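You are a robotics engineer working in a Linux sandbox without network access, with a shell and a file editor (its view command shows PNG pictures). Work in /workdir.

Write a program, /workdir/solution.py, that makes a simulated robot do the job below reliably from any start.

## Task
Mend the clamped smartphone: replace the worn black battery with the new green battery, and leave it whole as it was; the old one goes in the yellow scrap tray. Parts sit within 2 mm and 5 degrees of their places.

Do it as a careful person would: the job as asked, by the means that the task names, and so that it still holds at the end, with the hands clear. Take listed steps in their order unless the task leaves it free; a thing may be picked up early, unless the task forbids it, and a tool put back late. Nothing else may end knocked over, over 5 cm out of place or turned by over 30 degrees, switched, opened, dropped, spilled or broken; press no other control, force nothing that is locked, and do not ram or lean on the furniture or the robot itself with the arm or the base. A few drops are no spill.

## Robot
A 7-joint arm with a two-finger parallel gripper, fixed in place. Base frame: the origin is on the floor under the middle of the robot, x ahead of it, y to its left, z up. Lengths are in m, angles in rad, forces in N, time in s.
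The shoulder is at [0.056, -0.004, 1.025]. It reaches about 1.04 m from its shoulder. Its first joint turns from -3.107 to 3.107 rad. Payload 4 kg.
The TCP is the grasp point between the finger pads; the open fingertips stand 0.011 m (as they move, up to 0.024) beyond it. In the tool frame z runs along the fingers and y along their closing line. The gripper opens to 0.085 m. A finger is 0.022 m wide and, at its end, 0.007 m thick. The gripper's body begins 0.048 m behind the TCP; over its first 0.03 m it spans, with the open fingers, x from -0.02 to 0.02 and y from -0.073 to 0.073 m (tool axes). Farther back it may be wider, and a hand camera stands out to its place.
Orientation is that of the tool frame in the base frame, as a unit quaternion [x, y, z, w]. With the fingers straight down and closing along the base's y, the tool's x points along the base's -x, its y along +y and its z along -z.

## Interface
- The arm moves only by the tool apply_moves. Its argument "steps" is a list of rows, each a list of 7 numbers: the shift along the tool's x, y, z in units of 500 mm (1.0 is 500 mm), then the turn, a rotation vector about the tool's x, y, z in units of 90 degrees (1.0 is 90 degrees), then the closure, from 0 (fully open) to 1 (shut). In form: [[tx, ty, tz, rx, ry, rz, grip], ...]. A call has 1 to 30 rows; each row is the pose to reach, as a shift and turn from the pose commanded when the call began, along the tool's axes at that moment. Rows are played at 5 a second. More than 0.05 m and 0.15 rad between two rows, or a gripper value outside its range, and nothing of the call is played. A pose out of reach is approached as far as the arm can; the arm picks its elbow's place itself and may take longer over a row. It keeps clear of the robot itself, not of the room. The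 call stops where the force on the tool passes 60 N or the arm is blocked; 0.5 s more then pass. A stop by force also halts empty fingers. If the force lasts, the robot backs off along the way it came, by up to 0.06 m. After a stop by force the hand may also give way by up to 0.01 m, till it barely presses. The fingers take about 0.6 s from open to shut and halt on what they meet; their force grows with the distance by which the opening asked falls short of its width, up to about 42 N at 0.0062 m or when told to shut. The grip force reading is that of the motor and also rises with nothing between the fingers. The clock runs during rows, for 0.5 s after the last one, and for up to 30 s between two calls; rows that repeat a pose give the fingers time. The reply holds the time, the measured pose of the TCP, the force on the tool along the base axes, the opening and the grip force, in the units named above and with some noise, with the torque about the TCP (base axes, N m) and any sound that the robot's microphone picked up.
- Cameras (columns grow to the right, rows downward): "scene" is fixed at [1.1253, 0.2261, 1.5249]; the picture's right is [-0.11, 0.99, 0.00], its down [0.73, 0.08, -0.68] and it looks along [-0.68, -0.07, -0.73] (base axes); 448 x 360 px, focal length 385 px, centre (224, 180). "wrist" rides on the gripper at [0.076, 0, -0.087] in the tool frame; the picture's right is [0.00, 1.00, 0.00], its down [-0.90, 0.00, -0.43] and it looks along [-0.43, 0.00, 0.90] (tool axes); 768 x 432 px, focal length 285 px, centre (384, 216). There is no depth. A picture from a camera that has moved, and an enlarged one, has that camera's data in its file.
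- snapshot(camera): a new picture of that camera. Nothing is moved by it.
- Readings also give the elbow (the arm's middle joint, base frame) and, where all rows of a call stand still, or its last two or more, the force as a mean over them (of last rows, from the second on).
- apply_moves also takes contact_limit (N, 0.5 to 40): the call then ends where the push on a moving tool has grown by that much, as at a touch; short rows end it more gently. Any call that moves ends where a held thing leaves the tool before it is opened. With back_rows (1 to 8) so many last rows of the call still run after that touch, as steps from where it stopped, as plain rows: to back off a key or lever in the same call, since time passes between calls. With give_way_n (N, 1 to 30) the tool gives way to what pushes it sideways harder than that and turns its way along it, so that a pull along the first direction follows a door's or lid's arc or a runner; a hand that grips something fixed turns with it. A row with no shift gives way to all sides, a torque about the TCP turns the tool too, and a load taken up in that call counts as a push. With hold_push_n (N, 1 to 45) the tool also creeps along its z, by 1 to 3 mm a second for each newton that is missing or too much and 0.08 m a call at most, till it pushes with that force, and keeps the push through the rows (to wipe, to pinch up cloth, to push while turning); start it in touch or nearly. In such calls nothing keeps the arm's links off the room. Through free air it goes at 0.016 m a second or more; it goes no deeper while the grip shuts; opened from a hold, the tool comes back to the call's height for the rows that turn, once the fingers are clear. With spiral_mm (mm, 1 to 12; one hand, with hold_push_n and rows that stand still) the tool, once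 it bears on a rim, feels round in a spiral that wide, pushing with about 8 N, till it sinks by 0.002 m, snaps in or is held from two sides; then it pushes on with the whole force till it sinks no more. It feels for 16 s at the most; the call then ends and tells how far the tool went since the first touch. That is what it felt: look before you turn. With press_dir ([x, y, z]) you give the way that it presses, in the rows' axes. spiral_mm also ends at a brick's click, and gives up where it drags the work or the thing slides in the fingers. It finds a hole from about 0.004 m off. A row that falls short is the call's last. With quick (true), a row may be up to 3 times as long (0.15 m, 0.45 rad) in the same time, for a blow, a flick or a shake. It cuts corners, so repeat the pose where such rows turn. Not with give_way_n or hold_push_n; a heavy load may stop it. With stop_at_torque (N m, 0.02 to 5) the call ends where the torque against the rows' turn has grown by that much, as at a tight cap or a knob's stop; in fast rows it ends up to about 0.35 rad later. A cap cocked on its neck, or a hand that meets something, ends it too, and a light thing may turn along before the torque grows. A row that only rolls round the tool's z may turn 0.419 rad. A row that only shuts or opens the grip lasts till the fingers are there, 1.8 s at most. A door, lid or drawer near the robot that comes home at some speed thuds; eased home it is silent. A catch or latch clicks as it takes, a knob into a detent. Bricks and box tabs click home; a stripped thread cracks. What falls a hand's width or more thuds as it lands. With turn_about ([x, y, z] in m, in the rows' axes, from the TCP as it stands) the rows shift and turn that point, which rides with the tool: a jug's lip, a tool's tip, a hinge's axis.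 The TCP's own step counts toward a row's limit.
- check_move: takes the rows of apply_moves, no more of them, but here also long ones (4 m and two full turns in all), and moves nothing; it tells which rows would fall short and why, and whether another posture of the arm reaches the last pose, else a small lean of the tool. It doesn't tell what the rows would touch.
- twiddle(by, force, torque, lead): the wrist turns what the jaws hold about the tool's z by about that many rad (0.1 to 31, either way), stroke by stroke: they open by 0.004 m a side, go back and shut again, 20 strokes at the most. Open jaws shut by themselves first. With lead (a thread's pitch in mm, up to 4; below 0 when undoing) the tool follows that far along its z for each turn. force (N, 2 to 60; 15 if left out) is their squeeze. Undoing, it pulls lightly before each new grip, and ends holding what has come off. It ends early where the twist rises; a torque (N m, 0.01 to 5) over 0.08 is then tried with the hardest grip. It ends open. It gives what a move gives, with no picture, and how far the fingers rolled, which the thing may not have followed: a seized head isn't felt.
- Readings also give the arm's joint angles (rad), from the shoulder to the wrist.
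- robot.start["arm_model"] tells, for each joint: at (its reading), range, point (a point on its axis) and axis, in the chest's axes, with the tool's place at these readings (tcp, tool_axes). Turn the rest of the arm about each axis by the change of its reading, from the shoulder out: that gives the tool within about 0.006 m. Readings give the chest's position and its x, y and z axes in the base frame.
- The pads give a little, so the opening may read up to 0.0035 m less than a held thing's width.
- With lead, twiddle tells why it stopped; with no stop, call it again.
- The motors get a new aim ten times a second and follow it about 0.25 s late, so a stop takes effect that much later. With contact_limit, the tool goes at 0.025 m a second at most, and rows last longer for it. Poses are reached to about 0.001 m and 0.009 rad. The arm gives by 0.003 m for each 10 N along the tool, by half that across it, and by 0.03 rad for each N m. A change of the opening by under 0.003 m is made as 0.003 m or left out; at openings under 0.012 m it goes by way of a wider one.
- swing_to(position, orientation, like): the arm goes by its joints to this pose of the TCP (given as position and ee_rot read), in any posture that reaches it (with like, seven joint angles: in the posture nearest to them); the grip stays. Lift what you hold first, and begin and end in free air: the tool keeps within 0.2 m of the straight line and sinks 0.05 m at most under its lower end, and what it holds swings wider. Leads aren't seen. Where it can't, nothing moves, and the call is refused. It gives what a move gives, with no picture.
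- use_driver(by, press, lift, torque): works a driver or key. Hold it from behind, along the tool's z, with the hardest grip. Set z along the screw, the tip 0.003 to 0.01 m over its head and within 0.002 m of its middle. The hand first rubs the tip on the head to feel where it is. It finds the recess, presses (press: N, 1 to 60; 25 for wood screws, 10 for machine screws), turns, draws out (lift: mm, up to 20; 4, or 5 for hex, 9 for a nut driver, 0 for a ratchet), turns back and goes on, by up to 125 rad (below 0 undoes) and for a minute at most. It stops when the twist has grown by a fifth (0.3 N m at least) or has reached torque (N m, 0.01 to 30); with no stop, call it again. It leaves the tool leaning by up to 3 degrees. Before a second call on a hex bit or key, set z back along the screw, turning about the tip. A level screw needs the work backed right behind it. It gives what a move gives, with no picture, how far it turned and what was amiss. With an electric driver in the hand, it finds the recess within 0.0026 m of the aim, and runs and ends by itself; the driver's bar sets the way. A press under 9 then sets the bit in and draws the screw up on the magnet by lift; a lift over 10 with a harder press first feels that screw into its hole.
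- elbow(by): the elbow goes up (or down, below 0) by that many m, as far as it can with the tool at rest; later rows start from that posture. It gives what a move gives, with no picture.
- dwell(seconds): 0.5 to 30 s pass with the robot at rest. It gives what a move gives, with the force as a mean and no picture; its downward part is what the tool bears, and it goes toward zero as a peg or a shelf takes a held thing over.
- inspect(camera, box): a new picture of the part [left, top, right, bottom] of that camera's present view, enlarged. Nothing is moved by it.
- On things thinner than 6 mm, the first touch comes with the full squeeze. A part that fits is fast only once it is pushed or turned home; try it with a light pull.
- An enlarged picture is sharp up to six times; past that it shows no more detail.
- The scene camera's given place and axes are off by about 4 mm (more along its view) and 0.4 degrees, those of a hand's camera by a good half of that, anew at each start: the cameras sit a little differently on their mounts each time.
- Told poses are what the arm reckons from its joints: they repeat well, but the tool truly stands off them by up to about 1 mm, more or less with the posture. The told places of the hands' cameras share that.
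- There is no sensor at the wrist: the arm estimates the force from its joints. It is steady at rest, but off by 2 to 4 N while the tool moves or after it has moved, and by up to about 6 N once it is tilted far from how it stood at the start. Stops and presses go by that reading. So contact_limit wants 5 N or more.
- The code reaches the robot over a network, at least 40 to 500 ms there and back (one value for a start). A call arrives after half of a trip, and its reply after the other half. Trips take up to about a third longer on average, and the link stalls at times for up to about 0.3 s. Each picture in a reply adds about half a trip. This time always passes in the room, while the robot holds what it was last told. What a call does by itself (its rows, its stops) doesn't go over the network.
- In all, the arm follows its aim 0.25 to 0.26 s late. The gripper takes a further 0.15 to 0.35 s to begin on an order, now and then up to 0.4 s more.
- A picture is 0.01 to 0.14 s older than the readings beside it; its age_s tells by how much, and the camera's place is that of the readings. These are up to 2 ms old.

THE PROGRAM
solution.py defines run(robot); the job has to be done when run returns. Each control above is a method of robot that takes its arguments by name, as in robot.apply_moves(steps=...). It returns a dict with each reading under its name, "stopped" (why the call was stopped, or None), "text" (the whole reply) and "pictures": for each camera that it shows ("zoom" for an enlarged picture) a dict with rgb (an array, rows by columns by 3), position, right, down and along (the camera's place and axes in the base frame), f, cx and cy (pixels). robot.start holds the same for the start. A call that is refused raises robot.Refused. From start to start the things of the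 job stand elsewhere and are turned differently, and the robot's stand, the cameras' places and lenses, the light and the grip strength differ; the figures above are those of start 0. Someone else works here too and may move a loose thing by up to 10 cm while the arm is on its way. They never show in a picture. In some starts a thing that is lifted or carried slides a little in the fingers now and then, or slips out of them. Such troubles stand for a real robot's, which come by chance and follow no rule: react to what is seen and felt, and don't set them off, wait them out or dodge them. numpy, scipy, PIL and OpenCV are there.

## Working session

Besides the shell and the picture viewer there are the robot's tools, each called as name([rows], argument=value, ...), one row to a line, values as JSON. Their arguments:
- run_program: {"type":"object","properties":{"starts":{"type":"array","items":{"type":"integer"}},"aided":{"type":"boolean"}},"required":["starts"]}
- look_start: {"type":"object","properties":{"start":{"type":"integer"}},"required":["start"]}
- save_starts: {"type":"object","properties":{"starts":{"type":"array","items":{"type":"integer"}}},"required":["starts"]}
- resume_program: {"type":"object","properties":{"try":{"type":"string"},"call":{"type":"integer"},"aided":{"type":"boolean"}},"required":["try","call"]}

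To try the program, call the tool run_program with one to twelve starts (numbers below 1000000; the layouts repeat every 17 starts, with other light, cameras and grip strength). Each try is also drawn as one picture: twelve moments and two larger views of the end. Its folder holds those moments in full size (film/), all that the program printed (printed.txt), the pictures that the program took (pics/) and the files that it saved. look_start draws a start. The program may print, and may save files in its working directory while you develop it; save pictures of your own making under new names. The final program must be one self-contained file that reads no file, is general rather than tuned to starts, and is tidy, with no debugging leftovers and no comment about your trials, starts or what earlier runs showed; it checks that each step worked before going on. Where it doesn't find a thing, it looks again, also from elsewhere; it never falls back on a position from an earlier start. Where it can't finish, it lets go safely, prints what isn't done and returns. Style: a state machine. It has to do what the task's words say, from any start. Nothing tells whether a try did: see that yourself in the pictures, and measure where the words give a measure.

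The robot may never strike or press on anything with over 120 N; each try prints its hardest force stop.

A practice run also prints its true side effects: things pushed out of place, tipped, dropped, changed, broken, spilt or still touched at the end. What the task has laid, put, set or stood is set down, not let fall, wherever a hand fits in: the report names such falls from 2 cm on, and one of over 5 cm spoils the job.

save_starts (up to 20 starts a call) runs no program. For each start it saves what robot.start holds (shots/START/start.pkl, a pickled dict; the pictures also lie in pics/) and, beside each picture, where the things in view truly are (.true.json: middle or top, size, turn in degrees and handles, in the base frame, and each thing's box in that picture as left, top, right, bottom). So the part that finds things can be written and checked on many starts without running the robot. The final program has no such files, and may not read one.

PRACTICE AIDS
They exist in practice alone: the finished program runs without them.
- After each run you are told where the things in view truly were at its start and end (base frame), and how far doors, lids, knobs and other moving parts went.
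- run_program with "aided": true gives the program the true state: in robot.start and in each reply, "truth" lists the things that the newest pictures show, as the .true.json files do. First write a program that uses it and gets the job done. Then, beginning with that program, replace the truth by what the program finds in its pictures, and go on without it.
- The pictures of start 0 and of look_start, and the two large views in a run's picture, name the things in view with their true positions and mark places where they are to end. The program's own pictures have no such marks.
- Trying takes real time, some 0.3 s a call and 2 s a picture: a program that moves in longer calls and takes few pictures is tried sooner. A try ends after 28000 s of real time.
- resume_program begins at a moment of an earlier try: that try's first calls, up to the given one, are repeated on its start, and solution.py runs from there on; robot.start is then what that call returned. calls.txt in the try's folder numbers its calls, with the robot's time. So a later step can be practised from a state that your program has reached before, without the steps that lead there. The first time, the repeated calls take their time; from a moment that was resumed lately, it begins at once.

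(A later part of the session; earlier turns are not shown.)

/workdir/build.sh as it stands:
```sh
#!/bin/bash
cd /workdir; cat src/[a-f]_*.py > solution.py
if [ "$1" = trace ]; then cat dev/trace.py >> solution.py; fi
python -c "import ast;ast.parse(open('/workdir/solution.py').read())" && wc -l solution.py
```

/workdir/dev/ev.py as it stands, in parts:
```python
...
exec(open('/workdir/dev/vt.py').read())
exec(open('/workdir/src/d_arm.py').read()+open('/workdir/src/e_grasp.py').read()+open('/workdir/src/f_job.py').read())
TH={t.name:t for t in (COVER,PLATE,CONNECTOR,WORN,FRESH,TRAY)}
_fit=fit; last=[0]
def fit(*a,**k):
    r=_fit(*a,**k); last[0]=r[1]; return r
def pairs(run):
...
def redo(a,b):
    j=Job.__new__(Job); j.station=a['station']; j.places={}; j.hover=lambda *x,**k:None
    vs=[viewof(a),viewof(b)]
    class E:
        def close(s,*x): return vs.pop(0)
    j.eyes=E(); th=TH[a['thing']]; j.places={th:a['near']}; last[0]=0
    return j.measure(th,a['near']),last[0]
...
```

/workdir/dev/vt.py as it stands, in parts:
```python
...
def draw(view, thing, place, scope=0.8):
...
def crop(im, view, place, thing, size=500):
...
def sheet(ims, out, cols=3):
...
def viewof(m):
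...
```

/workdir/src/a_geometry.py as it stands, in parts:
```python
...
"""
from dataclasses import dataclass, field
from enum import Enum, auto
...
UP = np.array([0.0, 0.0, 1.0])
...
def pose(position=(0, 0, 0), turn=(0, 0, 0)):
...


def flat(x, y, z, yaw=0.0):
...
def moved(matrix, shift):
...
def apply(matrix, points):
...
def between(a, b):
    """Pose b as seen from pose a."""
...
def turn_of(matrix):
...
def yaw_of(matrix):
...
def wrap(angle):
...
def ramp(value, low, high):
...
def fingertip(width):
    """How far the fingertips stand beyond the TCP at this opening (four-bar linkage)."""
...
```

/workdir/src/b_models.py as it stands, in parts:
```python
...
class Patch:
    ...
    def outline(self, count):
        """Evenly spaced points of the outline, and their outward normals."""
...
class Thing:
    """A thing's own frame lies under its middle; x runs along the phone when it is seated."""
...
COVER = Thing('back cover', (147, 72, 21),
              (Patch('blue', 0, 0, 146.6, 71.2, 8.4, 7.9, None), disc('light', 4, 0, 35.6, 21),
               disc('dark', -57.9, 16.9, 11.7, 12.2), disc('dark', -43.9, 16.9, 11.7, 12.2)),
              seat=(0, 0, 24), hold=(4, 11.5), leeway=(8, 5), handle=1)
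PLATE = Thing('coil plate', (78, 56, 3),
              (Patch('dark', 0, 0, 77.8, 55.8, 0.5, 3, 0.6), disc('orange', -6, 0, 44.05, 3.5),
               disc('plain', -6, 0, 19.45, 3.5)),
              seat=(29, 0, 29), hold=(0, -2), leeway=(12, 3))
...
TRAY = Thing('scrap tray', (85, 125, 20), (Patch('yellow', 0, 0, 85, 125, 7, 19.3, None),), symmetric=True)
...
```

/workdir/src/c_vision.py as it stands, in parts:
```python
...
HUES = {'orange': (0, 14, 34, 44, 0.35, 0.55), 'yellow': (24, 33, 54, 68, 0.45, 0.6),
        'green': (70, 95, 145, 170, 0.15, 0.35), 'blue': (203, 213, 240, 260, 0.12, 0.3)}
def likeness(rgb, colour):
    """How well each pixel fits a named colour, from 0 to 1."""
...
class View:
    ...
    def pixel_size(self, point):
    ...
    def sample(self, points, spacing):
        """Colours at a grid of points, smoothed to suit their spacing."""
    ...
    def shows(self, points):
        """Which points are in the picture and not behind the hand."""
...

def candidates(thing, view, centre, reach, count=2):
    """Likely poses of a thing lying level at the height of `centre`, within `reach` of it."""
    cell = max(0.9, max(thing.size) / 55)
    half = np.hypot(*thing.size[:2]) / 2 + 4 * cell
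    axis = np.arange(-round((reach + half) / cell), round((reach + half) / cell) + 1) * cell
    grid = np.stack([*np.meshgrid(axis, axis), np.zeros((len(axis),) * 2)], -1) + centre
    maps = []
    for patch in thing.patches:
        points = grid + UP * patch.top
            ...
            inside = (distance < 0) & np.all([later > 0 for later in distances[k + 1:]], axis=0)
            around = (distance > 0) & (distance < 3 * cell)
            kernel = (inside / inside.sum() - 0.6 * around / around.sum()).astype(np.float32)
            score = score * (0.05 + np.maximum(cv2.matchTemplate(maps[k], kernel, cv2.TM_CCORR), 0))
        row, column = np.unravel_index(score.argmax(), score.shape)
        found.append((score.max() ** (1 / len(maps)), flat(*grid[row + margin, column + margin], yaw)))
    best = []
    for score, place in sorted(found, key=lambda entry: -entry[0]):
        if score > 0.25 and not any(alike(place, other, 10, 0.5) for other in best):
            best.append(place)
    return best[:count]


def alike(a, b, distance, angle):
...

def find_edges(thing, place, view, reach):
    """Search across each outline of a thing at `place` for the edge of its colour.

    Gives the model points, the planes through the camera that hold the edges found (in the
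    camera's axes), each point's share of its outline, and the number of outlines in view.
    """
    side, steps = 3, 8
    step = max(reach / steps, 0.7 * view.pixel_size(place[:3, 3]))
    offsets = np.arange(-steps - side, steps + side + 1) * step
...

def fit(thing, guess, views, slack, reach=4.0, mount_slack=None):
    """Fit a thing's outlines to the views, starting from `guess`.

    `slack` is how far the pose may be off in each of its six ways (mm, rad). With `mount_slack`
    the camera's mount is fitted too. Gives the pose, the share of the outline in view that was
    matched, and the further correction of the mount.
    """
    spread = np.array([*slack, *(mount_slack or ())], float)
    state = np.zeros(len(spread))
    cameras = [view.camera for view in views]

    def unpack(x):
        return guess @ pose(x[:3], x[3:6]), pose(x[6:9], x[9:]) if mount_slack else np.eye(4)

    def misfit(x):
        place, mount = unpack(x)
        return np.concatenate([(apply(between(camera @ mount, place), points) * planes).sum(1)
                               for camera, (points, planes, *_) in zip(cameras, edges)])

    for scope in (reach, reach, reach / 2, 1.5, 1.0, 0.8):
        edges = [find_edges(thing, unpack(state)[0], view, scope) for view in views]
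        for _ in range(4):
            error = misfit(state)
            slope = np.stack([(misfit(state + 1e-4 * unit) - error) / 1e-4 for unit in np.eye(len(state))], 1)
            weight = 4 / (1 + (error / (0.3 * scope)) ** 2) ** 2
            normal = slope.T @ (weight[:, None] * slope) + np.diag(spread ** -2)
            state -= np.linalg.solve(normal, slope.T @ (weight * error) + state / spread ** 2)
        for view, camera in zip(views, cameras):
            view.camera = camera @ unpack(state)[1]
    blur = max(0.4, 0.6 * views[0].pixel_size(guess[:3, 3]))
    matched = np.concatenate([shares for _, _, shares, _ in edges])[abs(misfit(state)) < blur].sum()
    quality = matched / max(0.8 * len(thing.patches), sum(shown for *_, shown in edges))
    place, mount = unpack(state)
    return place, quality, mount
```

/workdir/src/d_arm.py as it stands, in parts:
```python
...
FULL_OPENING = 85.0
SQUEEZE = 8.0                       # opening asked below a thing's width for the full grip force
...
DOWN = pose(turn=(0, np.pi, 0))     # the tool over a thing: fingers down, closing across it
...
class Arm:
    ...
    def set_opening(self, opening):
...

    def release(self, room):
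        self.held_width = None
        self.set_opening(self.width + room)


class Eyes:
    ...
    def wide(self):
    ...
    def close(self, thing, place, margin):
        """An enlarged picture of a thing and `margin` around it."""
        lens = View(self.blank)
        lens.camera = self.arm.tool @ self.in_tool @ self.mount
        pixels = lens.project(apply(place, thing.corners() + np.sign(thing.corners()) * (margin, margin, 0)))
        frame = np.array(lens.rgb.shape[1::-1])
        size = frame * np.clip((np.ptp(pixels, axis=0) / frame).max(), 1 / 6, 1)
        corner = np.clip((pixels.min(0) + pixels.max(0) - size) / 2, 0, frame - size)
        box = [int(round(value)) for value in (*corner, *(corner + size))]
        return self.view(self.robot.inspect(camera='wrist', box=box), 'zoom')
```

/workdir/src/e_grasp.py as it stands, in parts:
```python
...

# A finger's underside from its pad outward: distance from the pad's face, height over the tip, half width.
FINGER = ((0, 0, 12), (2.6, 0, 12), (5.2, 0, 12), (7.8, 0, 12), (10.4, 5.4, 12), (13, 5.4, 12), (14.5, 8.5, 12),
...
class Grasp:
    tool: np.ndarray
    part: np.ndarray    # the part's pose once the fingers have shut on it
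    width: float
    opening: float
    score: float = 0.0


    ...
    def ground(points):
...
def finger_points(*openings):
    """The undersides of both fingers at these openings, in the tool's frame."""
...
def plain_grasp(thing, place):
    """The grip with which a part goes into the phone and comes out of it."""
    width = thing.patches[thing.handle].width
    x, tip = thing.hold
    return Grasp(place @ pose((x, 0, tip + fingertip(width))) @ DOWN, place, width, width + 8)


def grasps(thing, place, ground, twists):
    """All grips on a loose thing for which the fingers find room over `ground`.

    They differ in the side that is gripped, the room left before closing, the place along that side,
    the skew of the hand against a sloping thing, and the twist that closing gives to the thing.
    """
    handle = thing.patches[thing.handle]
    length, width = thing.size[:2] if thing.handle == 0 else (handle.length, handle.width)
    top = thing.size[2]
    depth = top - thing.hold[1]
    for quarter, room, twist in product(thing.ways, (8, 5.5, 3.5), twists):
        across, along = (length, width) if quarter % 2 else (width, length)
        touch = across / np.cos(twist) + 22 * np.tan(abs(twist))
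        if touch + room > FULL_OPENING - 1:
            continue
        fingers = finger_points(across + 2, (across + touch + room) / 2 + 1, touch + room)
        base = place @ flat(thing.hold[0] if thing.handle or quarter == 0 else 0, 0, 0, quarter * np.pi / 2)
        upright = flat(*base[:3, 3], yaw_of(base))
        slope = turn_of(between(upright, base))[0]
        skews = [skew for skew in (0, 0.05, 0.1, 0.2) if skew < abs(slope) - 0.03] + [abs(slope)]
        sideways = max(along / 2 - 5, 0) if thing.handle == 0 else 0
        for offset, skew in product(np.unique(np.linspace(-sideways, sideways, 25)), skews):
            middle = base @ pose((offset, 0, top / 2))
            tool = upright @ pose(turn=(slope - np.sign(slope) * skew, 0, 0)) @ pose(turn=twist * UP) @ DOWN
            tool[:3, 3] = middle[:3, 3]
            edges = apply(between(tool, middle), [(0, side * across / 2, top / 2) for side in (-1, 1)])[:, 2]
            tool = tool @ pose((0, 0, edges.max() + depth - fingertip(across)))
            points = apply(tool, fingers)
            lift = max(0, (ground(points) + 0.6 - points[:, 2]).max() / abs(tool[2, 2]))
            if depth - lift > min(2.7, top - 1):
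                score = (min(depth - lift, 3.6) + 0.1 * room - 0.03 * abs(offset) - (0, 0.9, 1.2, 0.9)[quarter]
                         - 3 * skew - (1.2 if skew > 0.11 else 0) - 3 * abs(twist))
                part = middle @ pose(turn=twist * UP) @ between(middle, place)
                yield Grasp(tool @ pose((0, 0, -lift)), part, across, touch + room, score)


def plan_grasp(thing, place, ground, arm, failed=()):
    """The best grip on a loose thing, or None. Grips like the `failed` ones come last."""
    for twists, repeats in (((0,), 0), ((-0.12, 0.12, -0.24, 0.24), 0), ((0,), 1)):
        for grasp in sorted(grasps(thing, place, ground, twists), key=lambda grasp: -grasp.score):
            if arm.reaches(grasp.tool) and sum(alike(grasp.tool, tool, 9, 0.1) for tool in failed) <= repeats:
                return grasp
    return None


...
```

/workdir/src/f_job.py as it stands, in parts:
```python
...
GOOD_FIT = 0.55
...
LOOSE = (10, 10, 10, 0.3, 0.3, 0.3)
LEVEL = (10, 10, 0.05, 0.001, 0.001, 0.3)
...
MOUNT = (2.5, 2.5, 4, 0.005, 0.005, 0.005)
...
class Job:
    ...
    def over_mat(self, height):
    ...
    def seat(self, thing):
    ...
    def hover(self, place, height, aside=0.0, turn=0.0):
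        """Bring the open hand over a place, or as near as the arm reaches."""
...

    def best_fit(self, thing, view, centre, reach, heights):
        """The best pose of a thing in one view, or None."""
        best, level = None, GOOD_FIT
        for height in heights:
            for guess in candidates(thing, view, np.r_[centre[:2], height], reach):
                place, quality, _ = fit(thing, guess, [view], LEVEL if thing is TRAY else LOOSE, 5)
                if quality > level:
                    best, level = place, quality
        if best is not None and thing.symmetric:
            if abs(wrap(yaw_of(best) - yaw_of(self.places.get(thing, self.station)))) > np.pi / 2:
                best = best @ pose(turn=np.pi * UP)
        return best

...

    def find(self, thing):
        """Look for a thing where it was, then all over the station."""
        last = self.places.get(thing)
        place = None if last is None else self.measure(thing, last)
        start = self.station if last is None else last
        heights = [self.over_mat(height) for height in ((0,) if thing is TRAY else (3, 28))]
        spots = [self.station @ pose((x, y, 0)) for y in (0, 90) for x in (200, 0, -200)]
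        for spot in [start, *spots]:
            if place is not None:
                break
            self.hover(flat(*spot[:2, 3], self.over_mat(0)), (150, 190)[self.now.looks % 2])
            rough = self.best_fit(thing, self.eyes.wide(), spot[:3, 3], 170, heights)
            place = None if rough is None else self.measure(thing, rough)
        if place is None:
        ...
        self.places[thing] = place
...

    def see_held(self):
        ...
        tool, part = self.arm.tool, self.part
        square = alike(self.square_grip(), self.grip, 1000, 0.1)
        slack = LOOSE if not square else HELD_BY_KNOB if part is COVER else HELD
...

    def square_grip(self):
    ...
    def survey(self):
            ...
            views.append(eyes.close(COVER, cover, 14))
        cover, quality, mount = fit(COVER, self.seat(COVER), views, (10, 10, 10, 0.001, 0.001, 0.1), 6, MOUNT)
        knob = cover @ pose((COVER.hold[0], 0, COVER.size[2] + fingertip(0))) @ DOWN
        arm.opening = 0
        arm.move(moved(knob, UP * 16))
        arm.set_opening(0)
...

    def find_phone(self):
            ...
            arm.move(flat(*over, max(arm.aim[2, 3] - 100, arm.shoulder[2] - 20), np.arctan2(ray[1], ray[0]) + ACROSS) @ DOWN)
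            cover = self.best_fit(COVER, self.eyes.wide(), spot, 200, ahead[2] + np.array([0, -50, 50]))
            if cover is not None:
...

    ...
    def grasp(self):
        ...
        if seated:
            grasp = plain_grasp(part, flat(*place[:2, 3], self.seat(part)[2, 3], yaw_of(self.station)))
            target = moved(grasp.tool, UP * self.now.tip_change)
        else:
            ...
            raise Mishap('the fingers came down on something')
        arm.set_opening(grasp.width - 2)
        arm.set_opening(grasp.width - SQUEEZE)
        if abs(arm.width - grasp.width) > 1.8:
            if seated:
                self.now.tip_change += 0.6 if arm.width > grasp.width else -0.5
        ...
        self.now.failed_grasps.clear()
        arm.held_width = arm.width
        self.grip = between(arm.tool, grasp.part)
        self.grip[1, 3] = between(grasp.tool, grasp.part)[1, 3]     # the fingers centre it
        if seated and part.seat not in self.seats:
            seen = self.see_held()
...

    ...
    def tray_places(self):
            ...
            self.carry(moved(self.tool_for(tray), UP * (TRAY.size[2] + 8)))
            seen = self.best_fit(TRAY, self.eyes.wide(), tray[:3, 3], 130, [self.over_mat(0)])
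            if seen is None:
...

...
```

```bash
cd /workdir && python - <<'E'
s=open('src/c_vision.py').read()
old=s[s.index("def fit(thing"):]
new='''def fit(thing, guess, views, slack, reach=4.0, mount_slack=None):
    """Fit a thing's outlines to the views, starting from `guess`.

    `slack` is how far the pose may be off in each of its six ways (mm, rad). With `mount_slack`
    the camera's mount is fitted too. Each view but the last may be a little off its told place.
    Gives the pose, the share of the outline in view that was matched, and the mount's correction.
    """
    spread = np.array([*slack, *[0.3] * (3 * len(views) - 3), *(mount_slack or ())], float)
    state = np.zeros(len(spread))
    views = [copy(view) for view in views]
    told = [view.camera for view in views]

    def unpack(x):
        mount = pose(x[-6:-3], x[-3:]) if mount_slack else np.eye(4)
        shifts = [*x[6:3 + 3 * len(views)].reshape(-1, 3), np.zeros(3)]
        return guess @ pose(x[:3], x[3:6]), [moved(camera @ mount, shift) for camera, shift in zip(told, shifts)], mount

    def misfit(x):
        place, cameras, _ = unpack(x)
        return np.concatenate([(apply(between(camera, place), points) * planes).sum(1)
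                               for camera, (points, planes, *_) in zip(cameras, edges)])

    for scope in (reach, reach, reach / 2, 1.5, 1.0, 0.8):
        edges = [find_edges(thing, unpack(state)[0], view, scope) for view in views]
        for _ in range(4):
            error = misfit(state)
            slope = np.stack([(misfit(state + 1e-4 * unit) - error) / 1e-4 for unit in np.eye(len(state))], 1)
            weight = 4 / (1 + (error / (0.3 * scope)) ** 2) ** 2
            normal = slope.T @ (weight[:, None] * slope) + np.diag(spread ** -2)
            state -= np.linalg.solve(normal, slope.T @ (weight * error) + state / spread ** 2)
        for view, camera in zip(views, unpack(state)[1]):
            view.camera = camera
    blur = max(0.4, 0.6 * views[0].pixel_size(guess[:3, 3]))
    matched = np.concatenate([shares for _, _, shares, _ in edges])[abs(misfit(state)) < blur].sum()
    quality = matched / max(0.8 * len(thing.patches), sum(shown for *_, shown in edges))
    place, _, mount = unpack(state)
    return place, quality, mount
'''
s=s.replace(old,new); open('src/c_vision.py','w').write(s)
s=open('src/a_geometry.py').read()
s=s.replace("from dataclasses import","from copy import copy\nfrom dataclasses import"); open('src/a_geometry.py','w').write(s)

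s=open('src/d_arm.py').read()
s=s.replace('''    def release(self, room):''','''    def settle(self):
        self.reply = self.robot.dwell(seconds=0.5)

    def release(self, room):''')
s=s.replace('''        """An enlarged picture of a thing and `margin` around it."""
''','''        """An enlarged picture of a thing and `margin` around it."""
        self.arm.settle()
''')
open('src/d_arm.py','w').write(s)

s=open('src/f_job.py').read()
old=s[s.index("    def best_fit(self"):s.index("    def find(self, thing)")]
new='''    def best_fit(self, thing, guesses, views):
        """The pose of a thing that fits the views best, or None."""
        best, level = None, GOOD_FIT
        slack = LEVEL if thing is TRAY else LOOSE
        for guess in guesses:
            place, quality, _ = fit(thing, fit(thing, guess, views[-1:], slack, 5)[0], views, slack, 3)
            if quality > level:
                best, level = place, quality
            if quality > 0.85:
                break
        if best is not None and thing.symmetric:
            if abs(wrap(yaw_of(best) - yaw_of(self.places.get(thing, self.station)))) > np.pi / 2:
                best = best @ pose(turn=np.pi * UP)
        return best

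    def spot(self, thing, centre, reach, heights):
        """A thing's rough pose from one wide view, or None."""
        view = self.eyes.wide()
        guesses = [guess for height in heights for guess in candidates(thing, view, np.r_[centre[:2], height], reach)]
        return self.best_fit(thing, guesses, [view])

    def measure(self, thing, near):
        """A thing's exact pose from two close views, if it lies near where it is expected."""
        views = []
        for aside in (-50, 0):
            self.hover(near, 90, aside)
            views.append(self.eyes.close(thing, near, 18))
        return self.best_fit(thing, [near, *candidates(thing, views[-1], near[:3, 3], 15)], views)

'''
s=s.replace(old,new)
s=s.replace("rough = self.best_fit(thing, self.eyes.wide(), spot[:3, 3], 170, heights)","rough = self.spot(thing, spot[:3, 3], 170, heights)")
s=s.replace("cover = self.best_fit(COVER, self.eyes.wide(), spot, 200, ahead[2] + np.array([0, -50, 50]))","cover = self.spot(COVER, spot, 200, ahead[2] + np.array([0, -50, 50]))")
s=s.replace("seen = self.best_fit(TRAY, self.eyes.wide(), tray[:3, 3], 130, [self.over_mat(0)])","seen = self.spot(TRAY, tray[:3, 3], 130, [self.over_mat(0)])")
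s=s.replace('''        cover, quality, mount = fit(COVER, self.seat(COVER), views, (10, 10, 10, 0.001, 0.001, 0.1), 6, MOUNT)
''','''        cover, quality, mount = fit(COVER, self.seat(COVER), views, (10, 10, 10, 0.001, 0.001, 0.1), 6, MOUNT)
        for view in views:
            view.camera = view.camera @ mount
''')
s=s.replace('''        arm.set_opening(grasp.width - 2)
        arm.set_opening(grasp.width - SQUEEZE)
        if abs(arm.width - grasp.width) > 1.8:
''','''        arm.set_opening(grasp.span - 2)
        arm.set_opening(grasp.width - SQUEEZE)
        if not grasp.width - 1.8 < arm.width < grasp.span + 1.8:
''')
s=s.replace('''        arm.held_width = arm.width
        self.grip = between(arm.tool, grasp.part)
        self.grip[1, 3] = between(grasp.tool, grasp.part)[1, 3]     # the fingers centre it
''','''        arm.held_width = min(arm.width, grasp.width)
        self.grip = between(arm.tool, place)
        self.grip[1, 3] = between(grasp.tool, place)[1, 3]      # the fingers centre it
''')
s=s.replace('''            grasp = plain_grasp(part, flat(*place[:2, 3], self.seat(part)[2, 3], yaw_of(self.station)))
''','''            place = flat(*place[:2, 3], self.seat(part)[2, 3], yaw_of(self.station))
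            grasp = plain_grasp(part, place)
''')
s=s.replace("square = alike(self.square_grip(), self.grip, 1000, 0.1)","square = alike(self.square_grip(), self.grip, 1000, 0.06)")
open('src/f_job.py','w').write(s)

s=open('src/e_grasp.py').read()
s=s.replace('''    part: np.ndarray    # the part's pose once the fingers have shut on it
    width: float
''','''    width: float        # of the thing
    span: float         # the opening at which the fingers touch it; wider where they are twisted against it
''')
s=s.replace("@ DOWN, place, width, width + 8)","@ DOWN, width, width, width + 8)")
old=s[s.index("def grasps("):s.index("def plan_grasp")]
new='''def grasps(thing, place, ground, twists):
    """All grips on a loose thing for which the fingers find room over `ground`.

    They differ in the side that is gripped, the room left before closing, the place along that side,
    the skew of the hand against a sloping thing, and its twist, with which only the pads' corners hold.
    """
    handle = thing.patches[thing.handle]
    top = thing.size[2]
    depth = top - thing.hold[1]
    for quarter, room, twist in product(thing.ways, (8, 5.5, 3.5), twists):
        across, along = (handle.length, handle.width) if quarter % 2 else (handle.width, handle.length)
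        span = across / np.cos(twist) + PAD_WIDTH * np.tan(abs(twist))
        if span + room > FULL_OPENING - 1:
            continue
        fingers = finger_points(span, span + room / 2, span + room)
        base = place @ flat(handle.x, 0, 0, quarter * np.pi / 2)
        upright = flat(*base[:3, 3], yaw_of(base))
        slope = turn_of(between(upright, base))[0]
        skews = [skew for skew in (0, 0.05, 0.1, 0.2) if skew < abs(slope) - 0.03] + [abs(slope)]
        home = (thing.hold[0] - handle.x) * np.cos(quarter * np.pi / 2)
        sideways = max(along / 2 - (PAD_WIDTH / 2 if twist else 3), 0) if thing.handle == 0 else 0
        for offset, skew in product({home, *np.linspace(-sideways, sideways, 25)}, skews):
            middle = base @ pose((offset, 0, top / 2))
            tool = upright @ pose(turn=(slope - np.sign(slope) * skew, 0, 0)) @ pose(turn=twist * UP) @ DOWN
            tool[:3, 3] = middle[:3, 3]
            edges = apply(between(tool, middle), [(0, side * across / 2, top / 2) for side in (-1, 1)])[:, 2]
            tool = tool @ pose((0, 0, edges.max() + depth - fingertip(span)))
            points = apply(tool, fingers)
            lift = max(0, (ground(points) + 0.6 - points[:, 2]).max() / abs(tool[2, 2]))
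            if depth - lift > min(2.7, top - 1):
                score = (min(depth - lift, 3.6) + 0.1 * room - 0.03 * abs(offset - home) - (0, 0.9, 1.2, 0.9)[quarter]
                         - 3 * skew - (1.2 if skew > 0.11 else 0) - 3 * abs(twist))
                yield Grasp(tool @ pose((0, 0, -lift)), across, span, span + room, score)


'''
s=s.replace(old,new)
s=s.replace("# A finger's underside","PAD_WIDTH = 22.0\n\n# A finger's underside")
open('src/e_grasp.py','w').write(s)
E
./build.sh trace; cat /tmp/pl.py; time python dev/ev.py connector 021_start15 | cut -c1-150 | head -20
```

```text
1195 solution.py
exec(open('/workdir/dev/vt.py').read()); exec(open('/workdir/src/d_arm.py').read()); exec(open('/workdir/src/e_grasp.py').read())
class A:
    def reaches(self,t): return True
S=np.eye(4); ground=terrain(S,{TRAY:flat(262,-12,0)})
def test(tag,P):
    t=time.time(); g=plan_grasp(FRESH,P,ground,A())
    if g: print(tag, 'off',between(P,g.tool)[:3,3],'roll %.1f'%np.degrees(turn_of(between(P,g.tool@DOWN)))[0],'yaw %.0f'%np.degrees(turn_of(between(P,g.tool@DOWN)))[2],'open',g.opening,'score %.2f'%g.score,'%.1fs'%(time.time()-t))
    else:
        p=plan_push(FRESH,P,ground,terrain(S,{}),A()); print(tag,'PUSH',p and (p[0][:3,3],p[1]),'%.1fs'%(time.time()-t))
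def P(u,v,z,yaw,roll=0,pitch=0): return flat(u,v,z,np.radians(yaw))@pose(turn=np.radians((roll,pitch,0)))
for tag,p in dict(s0=P(140.3,18.6,6.5,-2.4,16.5),s1=P(165,-17.1,4.1,-14,-9.2),s4=P(178.6,-29.2,4.5,0,-11),s5=P(140,-39,5.5,-1,-14),s6=P(141,-11,0,-13),s8=P(142.4,-17.7,0,1),s9=P(150.2,-16.9,0,14),s10=P(153.3,-29,4.2,-3,-10),s11=P(144.9,-18.6,0,-4),s12=P(165.8,7,4.5,-18,9),s15=P(152.8,-24.4,3.5,-9,-8),s14=P(134.7,-55,7,-4),k1=P(164.5,-16,0,-10),k2=P(160.5,-19.2,0,-4.6),k3=P(165,-21,0,0),k4=P(165,-12,0,0),k5=P(178,-21,0,0),k6=P(152,-21.5,0,0)).items(): test(tag,p)
rng=np.random.default_rng(0); n=dict(g=0,t=0,p=0,x=0); 
box=np.array(list(product(*[np.linspace(-0.5,0.5,30)]*2,[0])))*FRESH.size
while sum(n.values())<100:
    p=P(rng.uniform(136,185),rng.uniform(-24,0),0,rng.normal(0,9)); g2=terrain(S,{TRAY:flat(rng.uniform(260,276),-12,0)})
    if (g2(apply(p,box))>0.1).any(): continue
    g=plan_grasp(FRESH,p,g2,A())
    k='g' if g and np.allclose(g.part,p) else 't' if g else 'p' if plan_push(FRESH,p,g2,terrain(S,{}),A()) else 'x'
    n[k]+=1
    if k=='x': print(rel(S,p))
print(n)
021_start15 90 connec near [-21.   0.  27.] -> [-20.9  -0.   27.   -0.2   0.5  -0.1] q 0.91 was False
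021_start15 96 connec near [-16.   1.  15.] -> [-20.6   0.2  26.3   0.    0.1  -0.1] q 0.93 was True
021_start15 106 connec near [-20.   0.  26.] -> [-21.   -0.1  27.   -0.3   0.5  -0.1] q 0.91 was False
021_start15 112 connec near [-22.  -0.  29.] -> [-20.8  -0.1  26.9  -0.2   0.3  -0.1] q 0.91 was False
021_start15 120 connec near [-21.   0.  28.] -> [-21.2  -0.1  27.1  -0.2   0.5  -0.1] q 0.91 was False
021_start15 130 connec near [-21.   0.  28.] -> [-20.1   0.3  25.5   0.8  -0.6   0.3] q 0.91 was False
021_start15 137 connec near [-20.   0.  26.] -> [-20.8   0.1  26.5  -0.2   0.2  -0.1] q 0.91 was False
021_start15 143 connec near [-21.  -0.  28.] -> [-21.2  -0.   27.   -0.3   0.6  -0.1] q 0.91 was False
021_start15 151 connec near [-21.   0.  29.] -> [-21.   -0.1  27.1  -0.4   0.4  -0.3] q 0.91 was False
021_start15 157 connec near [-18.   0.  26.] -> [-20.3   0.   26.1   0.1  -0.5  -0. ] q 0.91 was False
021_start15 165 connec near [-21.   0.  29.] -> [-20.9   0.   26.8  -0.3   0.2  -0.1] q 0.91 was False
021_start15 172 connec near [-20.   0.  26.] -> [-20.4   0.1  26.6  -0.2  -0.1  -0.1] q 0.91 was False
021_start15 178 connec near [-21.   0.  29.] -> [-21.    0.   27.3  -0.4   0.5  -0.2] q 0.91 was False
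021_start15 186 connec near [-22.  -0.  29.] -> [-20.9  -0.1  27.   -0.4   0.4  -0.2] q 0.91 was False
021_start15 196 connec near [-22.  -0.  28.] -> [-20.2   0.3  25.9   0.3  -0.1   0.1] q 0.91 was False
021_start15 203 connec near [-20.   0.  26.] -> [-20.3  -0.   26.1  -0.1  -0.3  -0.1] q 0.91 was False
021_start15 209 connec near [-22.   0.  29.] -> [-20.9  -0.3  26.4   0.    0.3  -0. ] q 0.91 was False
021_start15 217 connec near [-21.   0.  27.] -> [-20.7   0.1  26.4   0.1   0.    0. ] q 0.91 was False
021_start15 223 connec near [-19.   1.  26.] -> [-20.8  -0.1  26.6  -0.3   0.3  -0.1] q 0.91 was False
021_start15 231 connec near [-21.   0.  27.] -> [-20.8  -0.   26.7  -0.2   0.3  -0.1] q 0.91 was False
real	0m6.976s
user	0m6.968s
sys	0m0.162s
```

```bash
cd /workdir && sed -i 's/np.allclose(g.part,p)/g.span==g.width/' /tmp/pl.py && (python /tmp/pl.py > /tmp/pl.out &) ; for k in battery plate cover tray; do python dev/ev.py $k 021_start{0,1,5,6,9} 017 | cut -c1-130 | awk '{q=$(NF-2); if (q<0.8 || $0 ~ /None/ || $NF=="False") print; n++; s+=q} END{print "n",n,"mean q",s/n}'; done; cat /tmp/pl.out
```

```text
017_start15 337 worn b near [268. -21.   4.] -> [268.  -22.2   3.9   0.3   1.1   6.5] q 0.40 was True
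017_start7 135 worn b near [249. -17.  42.] -> None q 0.04 was False
021_start0 323 worn b near [261. -16.   4.] -> [261.1 -16.1   3.8  -0.2   0.3  -0.3] q 0.13 was True
021_start1 145 worn b near [17.  0. 24.] -> [17.5 -0.4 24.1  0.3  0.1  0.1] q 0.87 was False
021_start9 144 worn b near [17.  0. 24.] -> [17.5 -0.3 24.1  0.2 -0.   0. ] q 0.87 was False
n 80 mean q 0.9215
017_start1 47 coil p near [29.  0. 29.] -> [28.8 -0.3 29.3  0.2 -0.2 -0. ] q 0.79 was True
017_start15 47 coil p near [29.  0. 29.] -> [29.1 -0.2 29.3  0.3 -0.2 -0.1] q 0.69 was True
017_start7 50 coil p near [29.  0. 29.] -> [29.3 -0.1 29.   0.  -0.1 -0.1] q 0.68 was True
017_start9 48 coil p near [29.  0. 29.] -> [29.  -0.1 29.2  0.  -0.2 -0.1] q 0.68 was True
021_start0 60 coil p near [29.  0. 29.] -> [29.2 -0.4 29.4 -0.2 -0.2 -0.1] q 0.68 was True
021_start1 60 coil p near [29.  0. 29.] -> [29.1 -0.4 29.5  0.2 -0.1 -0. ] q 0.79 was True
021_start15 64 coil p near [29.  0. 29.] -> [29.1  0.2 29.3  0.2 -0.3 -0. ] q 0.69 was True
021_start5 63 coil p near [29.  0. 29.] -> [28.9 -0.4 29.2  0.3  0.1 -0. ] q 0.68 was True
021_start5 82 coil p near [-82. -13.  40.] -> [ -57.9   -9.2   30.7    4.5    4.  -130.4] q 0.68 was True
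021_start5 95 coil p near [-60.  -7.  31.] -> [-59.1  -1.9  30.6  -1.6  -6.3 152.9] q 0.68 was True
021_start6 60 coil p near [29.  0. 29.] -> [29.2 -0.  29.4 -0.1 -0.1 -0. ] q 0.68 was True
021_start9 60 coil p near [29.  0. 29.] -> [29.1 -0.2 29.1 -0.1 -0.3 -0.1] q 0.69 was True
n 36 mean q 0.876667
n 32 mean q 0.975
n 30 mean q 0.926
```

```bash
cd /workdir && cat /tmp/pl.out; grep -n "coil plate" runs/021_start5/trace.txt | grep -E "TRUE|==|measured" | head -30; cat > /tmp/v2.py <<'E'
exec(open('/workdir/dev/ev.py').read().split("if __name__")[0])
ims=[]
for run,calls in (('021_start5',(63,82,95)),('021_start1',(60,)),('021_start9',(60,)),('021_start15',(64,))):
    for a,b in pairs(run):
        if a['call'] in calls:
            P,q=redo(a,b); v=viewof(b)
            im=draw(v,PLATE,P)
            im=(255*(im/255.)**0.6).astype(np.uint8)
            ims.append(crop(im,v,P,Thing('x',(90,80,4.4),()),600))
sheet(ims,'/tmp/a.png',3)
E
python /tmp/v2.py
```

```text
92:== locate coil plate t=95.0 call=62
95:      TRUE charging coil plate (29.6 -0.4 28.6 | 0.0 -0.0 0.0) tilt 0
101:  measured coil plate (28.7 -0.3 29.8 | -0.0 0.4 0.0)
102:== grasp coil plate t=99.9 call=66
112:== lift coil plate t=111.3 call=74
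115:      TRUE charging coil plate (28.9 0.3 40.6 | 0.0 -0.0 0.0) tilt 0
118:== lay coil plate t=115.4 call=77
121:== recover coil plate t=118.1 call=78
124:== locate coil plate t=121.1 call=80
127:      TRUE charging coil plate (-48.2 -7.5 27.6 | 0.0 -0.0 -27.0) tilt 5
132:  measured coil plate (-59.6 -6.8 30.6 | 4.0 5.5 -158.8)
133:== grasp coil plate t=126.2 call=85
142:== recover coil plate t=140.1 call=91
144:== locate coil plate t=141.8 call=92
152:  measured coil plate (-58.9 -1.9 30.1 | -2.0 -6.5 152.8)
153:== grasp coil plate t=151.1 call=98
164:== lift coil plate t=170.8 call=107
166:      TRUE charging coil plate (-48.2 -7.5 33.6 | 0.0 -0.0 -27.0) tilt 5
169:== lay coil plate t=172.5 call=109
174:      TRUE charging coil plate (-261.8 -23.0 18.6 | 0.0 0.0 90.0) tilt 0
182:== locate coil plate t=188.5 call=118
185:      TRUE charging coil plate (-261.8 -23.0 6.6 | 0.0 0.0 90.0) tilt 0
190:  measured coil plate (-262.3 -23.3 7.0 | 0.2 0.3 90.0)
191:== advance coil plate t=195.2 call=123
504:== locate coil plate t=460.9 call=310
510:  measured coil plate (-261.9 -22.9 6.5 | 0.2 -0.2 90.1)
511:== grasp coil plate t=466.0 call=314
520:== lift coil plate t=480.3 call=321
522:      TRUE charging coil plate (-261.8 -23.0 12.6 | 0.0 0.0 90.0) tilt 0
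525:== insert coil plate t=482.0 call=323
```

View /tmp/a.png

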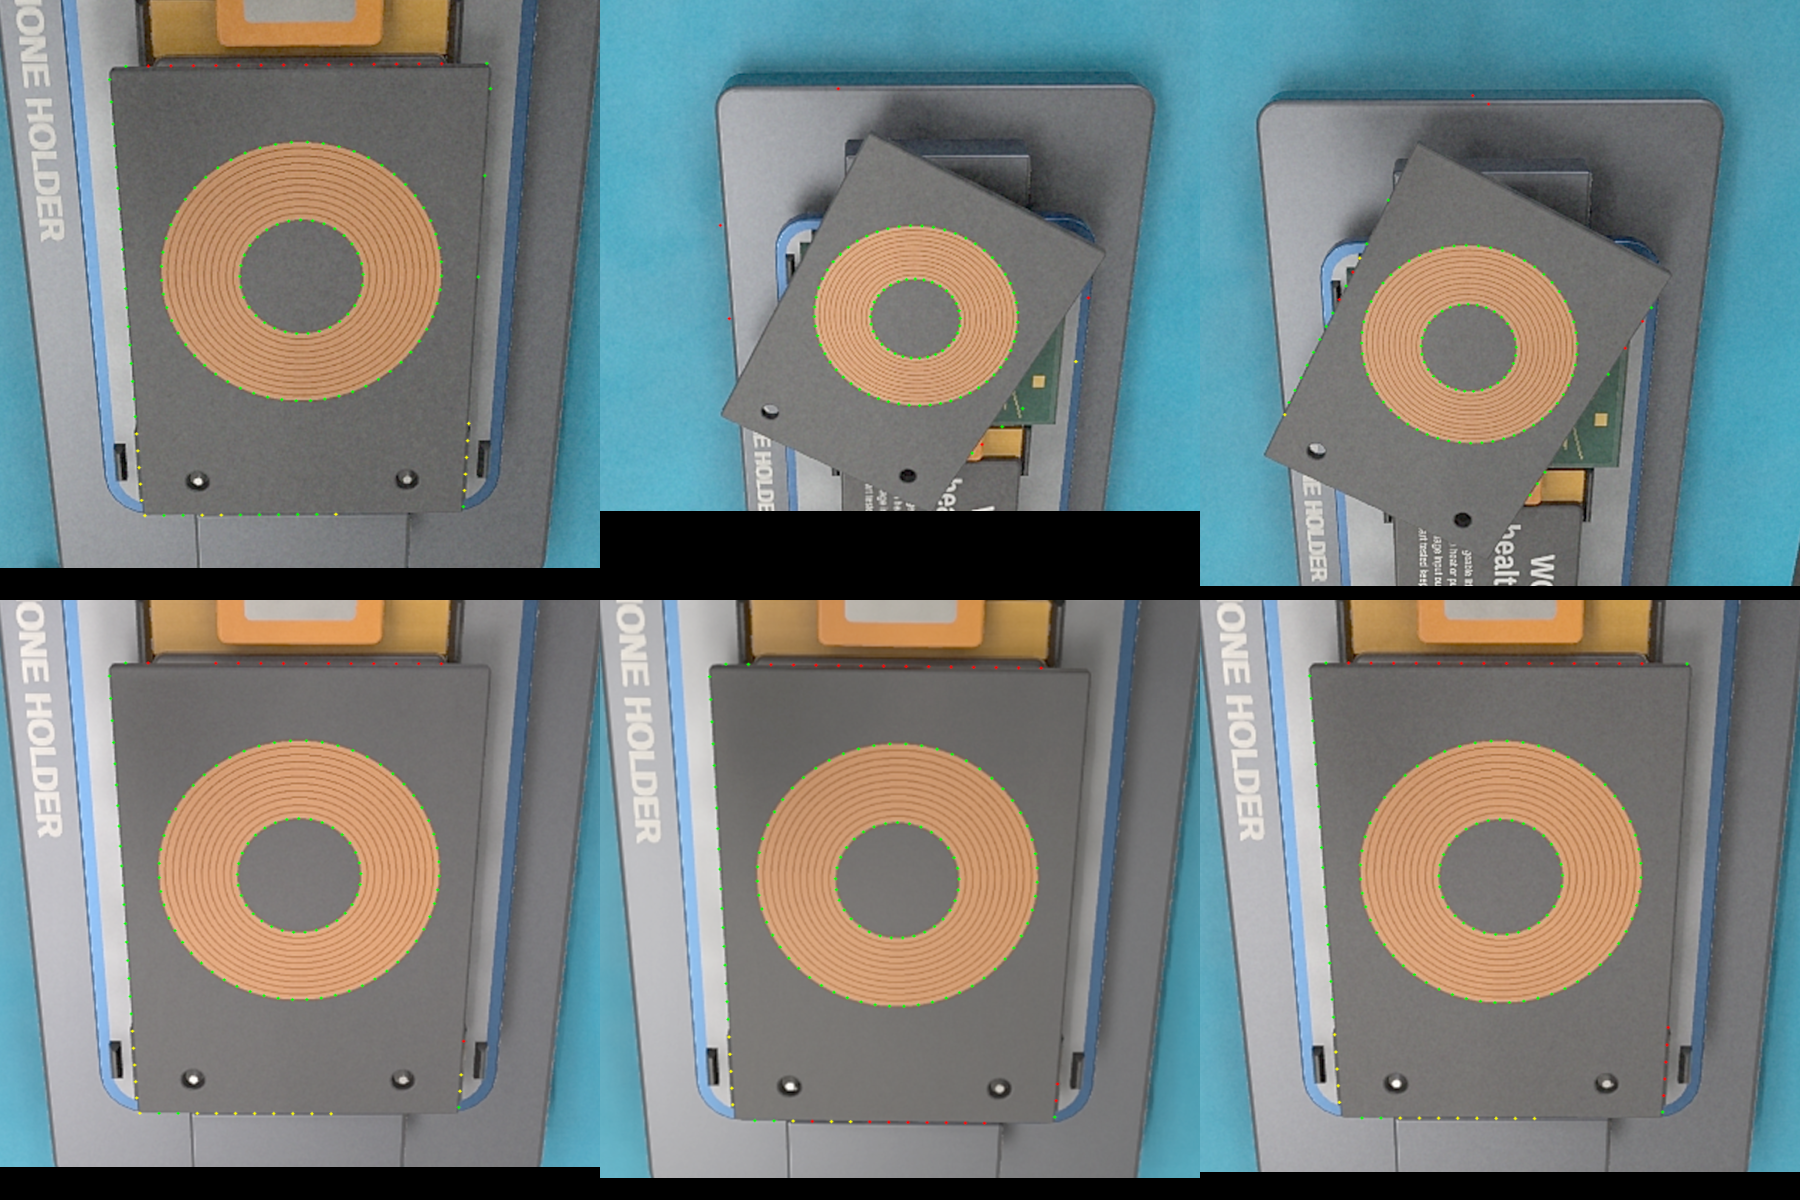

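```bash
cd /workdir && cat /tmp/pl.out; python - <<'E'
s=open('src/c_vision.py').read()
old=s[s.index("def find_edges"):s.index("def fit(thing")]
new='''def edge_strength(profiles, colour, side):
    """How clearly a colour ends at each place of these profiles, judged from `side` samples each way."""
    def halves(values):
        windows = np.lib.stride_tricks.sliding_window_view(values, 2 * side + 1, 1)
        return windows[..., :side].mean(-1), windows[..., -side:].mean(-1)

    match, value = likeness(profiles, colour), profiles.max(-1) + 1
    if colour in HUES:      # a deep shadow beside a thing takes on its hue
        match *= ramp(value / ((value * match).max(1, keepdims=True) + 1), 0.3, 0.55)
    inner, outer = halves(match)
    if colour != 'dark':
        return inner - outer
    contrast = abs(np.subtract(*halves(np.log(profiles + 10)))).max(-1)     # dark also ends on other greys
    return np.maximum(inner - outer, 0.6 * ramp(inner, 0.1, 0.35) * np.tanh(4 * contrast))


def find_edges(thing, place, view, reach):
    """Search across each outline of a thing at `place` for the edge of its colour.

    Gives the model points, the planes through the camera that hold the edges found (in the
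    camera's axes), each point's share of its outline, and the number of outlines in view.
    """
    side, steps = 3, 8
    step = max(reach / steps, 0.7 * view.pixel_size(place[:3, 3]))
    offsets = np.arange(-steps - side, steps + side + 1) * step
    middle = offsets[side:-side]
    preference = (1 - 0.3 * (middle / middle[-1]) ** 2) * (abs(middle) < reach + step)
    eye = apply(np.linalg.inv(place), view.camera[:3, 3])
    points, planes, shares, shown = [], [], [], 0
    for patch in thing.patches:
        xy, normal = patch.outline(int(14 + (patch.length + patch.width) / 2))
        facing = ((eye[:2] - xy) * normal).sum(1) > 0
        point = np.c_[xy, np.where(facing, patch.foot or 0, patch.top)]
        across = np.c_[normal, np.zeros(len(xy))] @ place[:3, :3].T
        along = np.cross(place[:3, 2], across)
        line = apply(place, point)[:, None] + offsets[:, None] * across[:, None]
        strip = view.sample(np.concatenate([line + shift * along[:, None] for shift in (-0.6, 0, 0.6)], 1), step)
        profiles = strip.reshape(len(xy), 3, -1, 3).mean(1)
        strength = edge_strength(profiles, patch.colour, side)
        rows, best = np.arange(len(xy)), (strength * preference).argmax(1)
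        colours = profiles[rows[:, None], best[:, None] + np.arange(2 * side + 1)]
        contrast = colours[:, 0] - colours[:, -1]
        share = np.einsum('nkc,nc->nk', colours - colours[:, -1:], contrast)
        share = np.clip(share / ((contrast ** 2).sum(1, keepdims=True) + 1e-6), 0, 1)
        edge = line[rows, best] + ((share.sum(1) - 0.5) * step)[:, None] * across
        plane = np.cross(edge - view.camera[:3, 3], along) @ view.camera[:3, :3]
        seen = view.shows(apply(place, point)) & view.shows(edge) & ~(facing & (patch.foot is None))
        good = seen & (strength[rows, best] > 0.2)
        points.append(point[good])
        planes.append(plane[good] / np.linalg.norm(plane[good], axis=1, keepdims=True))
        shares.append(np.full(good.sum(), 1 / max(seen.sum(), len(xy) / 3)))
        shown += min(1, 3 * seen.mean())
    return np.vstack(points), np.vstack(planes), np.concatenate(shares), shown


'''
s=s.replace(old,new)
s=s.replace("if score > 0.25 and not any(alike(place, other, 10, 0.5) for other in best):","if score > 0.25 and not any(alike(place, other, 10, 0.2) for other in best):")
s=s.replace("def candidates(thing, view, centre, reach, count=2):","def candidates(thing, view, centre, reach, count):")
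open('src/c_vision.py','w').write(s)
s=open('src/f_job.py').read()
s=s.replace("if quality > 0.85:","if quality > 0.93:")
s=s.replace("candidates(thing, view, np.r_[centre[:2], height], reach)]","candidates(thing, view, np.r_[centre[:2], height], reach, 3)]")
s=s.replace("candidates(thing, views[-1], near[:3, 3], 15)]","candidates(thing, views[-1], near[:3, 3], 15, 24 if thing is PLATE else 3)]")
open('src/f_job.py','w').write(s)
s=open('dev/ev.py').read()
s=s.replace("r=_fit(*a,**k); last[0]=r[1]; return r","r=_fit(*a,**k); last[0]=max(last[0],r[1]) if len(a[2])>1 else last[0]; return r")
open('dev/ev.py','w').write(s)
E
time python dev/ev.py plate 021 | cut -c1-130; python dev/ev.py worn 021 | cut -c1-130
```

```text
021_start0 60 coil p near [29.  0. 29.] -> [29.2 -0.4 29.5 -0.2 -0.4 -0.2] q 0.92 was True
021_start0 84 coil p near [-262.  -35.    6.] -> [-261.9  -34.3    6.7   -0.     0.2  -90. ] q 1.00 was True
021_start0 246 coil p near [-262.  -34.    6.] -> [-262.   -34.5    6.6   -0.1    0.2  -90. ] q 1.00 was True
021_start0 279 coil p near [29. -0. 30.] -> [29.2 -0.3 29.4  0.1 -0.5 -0.2] q 0.96 was True
021_start1 60 coil p near [29.  0. 29.] -> [29.1 -0.4 29.6  0.1 -0.3 -0.1] q 0.93 was True
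021_start1 83 coil p near [-262.  -35.    5.] -> [-262.3  -35.3    6.8    0.2    0.1  -90.3] q 1.00 was True
021_start1 275 coil p near [-262.  -35.    6.] -> [-262.4  -35.4    6.6    0.2    0.1  -90.2] q 1.00 was True
021_start1 312 coil p near [29. -0. 30.] -> [29.1 -0.2 29.3  0.3 -0.3 -0.3] q 0.99 was True
021_start15 64 coil p near [29.  0. 29.] -> [29.1  0.2 29.3  0.2 -0.4 -0. ] q 0.90 was True
021_start15 86 coil p near [-263.  -35.    7.] -> [-262.5  -35.6    6.7    0.2   -0.   -90.1] q 1.00 was True
021_start5 63 coil p near [29.  0. 29.] -> [28.9 -0.4 29.4  0.2  0.1 -0. ] q 0.93 was True
021_start5 82 coil p near [-82. -13.  40.] -> [-59.2  -1.9  30.8  -1.5  -6.2 152.8] q 0.79 was True
021_start5 95 coil p near [-60.  -7.  31.] -> [-48.3  -7.3  30.3   4.8  -1.2 -27. ] q 0.91 was True
021_start5 120 coil p near [-262.  -35.    7.] -> [-262.4  -23.3    6.8    0.3    0.2   90. ] q 1.00 was True
021_start5 311 coil p near [-262.  -23.    7.] -> [-262.1  -22.8    6.8    0.2    0.1   90. ] q 1.00 was True
021_start5 346 coil p near [29. -0. 30.] -> [29.  -0.2 29.3  0.2  0.1 -0.4] q 0.97 was True
021_start6 60 coil p near [29.  0. 29.] -> [29.2 -0.  29.5 -0.2 -0.1 -0.1] q 0.88 was True
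021_start6 82 coil p near [-262.  -34.    7.] -> [-262.1  -33.7    6.9   -0.2   -0.1  -90.3] q 1.00 was True
021_start6 242 coil p near [-262.  -34.    7.] -> [-262.   -33.7    6.9   -0.1   -0.2  -90.3] q 1.00 was True
021_start6 278 coil p near [30.  1. 30.] -> [29.1 -0.  29.1 -0.2 -0.1 -0.2] q 0.95 was True
021_start9 60 coil p near [29.  0. 29.] -> [29.1 -0.2 29.1 -0.1 -0.4  0. ] q 0.91 was True
021_start9 82 coil p near [-262.  -35.    7.] -> [-261.6  -34.5    6.7    0.1   -0.1  -90.2] q 1.00 was True
021_start9 414 coil p near [-261.  -35.    6.] -> [-261.6  -34.7    6.8    0.1    0.   -90.2] q 1.00 was True
021_start9 449 coil p near [30.  0. 31.] -> [29.2 -0.3 29.2 -0.  -0.2 -0.2] q 0.95 was True
021_start0 118 worn b near [17.  0. 24.] -> [17.2 -0.3 24.   0.1  0.2  0. ] q 0.98 was True
021_start0 145 worn b near [262. -15.   4.] -> [261.7 -15.6   3.9  -0.3   0.2  -0.4] q 0.86 was True
021_start0 323 worn b near [261. -16.   4.] -> [261.1 -16.1   3.7  -0.5   0.2  -0.4] q 0.86 was True
021_start1 145 worn b near [17.  0. 24.] -> [17.5 -0.4 24.1  0.3  0.2  0.1] q 0.98 was False
021_start1 151 worn b near [17.  0. 27.] -> [17.3 -0.2 24.   0.2  0.   0. ] q 0.98 was True
021_start1 177 worn b near [266.   4.   5.] -> [265.9   3.1   4.5   0.1   0.3  -3.1] q 0.87 was True
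021_start1 357 worn b near [266.   3.   5.] -> [265.8   3.2   4.3  -0.1   0.2  -3.2] q 0.87 was True
021_start5 155 worn b near [17.  0. 24.] -> [17.3 -0.2 23.9  0.2  0.2  0.1] q 0.98 was True
021_start5 184 worn b near [271. -21.   4.] -> [271.7 -20.8   4.1   0.2   0.5  -1.4] q 0.91 was True
021_start5 390 worn b near [272. -21.   4.] -> [271.8 -20.7   4.1   0.1   0.5  -1.4] q 0.92 was True
021_start6 116 worn b near [17.  0. 24.] -> [17.5  0.  24.1 -0.1  0.2  0. ] q 0.97 was True
021_start6 142 worn b near [270. -22.   4.] -> [270.  -23.    4.2  -0.4   0.4  -1.4] q 0.88 was True
021_start6 324 worn b near [270. -23.   4.] -> [269.8 -23.1   4.3  -0.2   0.4  -1.4] q 0.91 was True
021_start9 144 worn b near [17.  0. 24.] -> [17.4 -0.3 24.1  0.1  0.1  0. ] q 0.98 was False
021_start9 150 worn b near [17. -0. 27.] -> [17.5 -0.  24.   0.1  0.1  0. ] q 0.98 was True
021_start9 177 worn b near [261. -12.   4.] -> [261.4 -11.6   4.2  -0.2   0.1  -3.2] q 0.88 was True
021_start9 494 worn b near [262. -12.   4.] -> [261.3 -11.9   4.5  -0.2   0.2  -3.2] q 0.89 was True
real	0m24.640s
user	0m24.483s
sys	0m0.126s
```

```bash
cd /workdir && python - <<'E'
s=open('src/f_job.py').read()
old=s[s.index("    def measure(self"):s.index("    def find(self, thing)")]
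new='''    def measure(self, thing, near):
        """A thing's exact pose from two close views, if it lies near where it is expected."""
        for _ in range(2):
            views = []
            for aside in (-50, 0):
                self.hover(near, 90, aside)
                views.append(self.eyes.close(thing, near, 18))
            guesses = candidates(thing, views[-1], near[:3, 3], 20, 24 if thing is PLATE else 3)
            place = self.best_fit(thing, [near, *guesses], views)
            if place is None or alike(place, near, 10, np.pi):
                break
            near = place
        return place

'''
s=s.replace(old,new)
open('src/f_job.py','w').write(s)
s=open('dev/ev.py').read()
s=s.replace("vs=[viewof(a),viewof(b)]","vs=[viewof(a),viewof(b)]*2")
open('dev/ev.py','w').write(s)
E
./build.sh trace; sleep 20; cat /tmp/pl.out; pgrep -fa pl.py
```

```text
1213 solution.py
```

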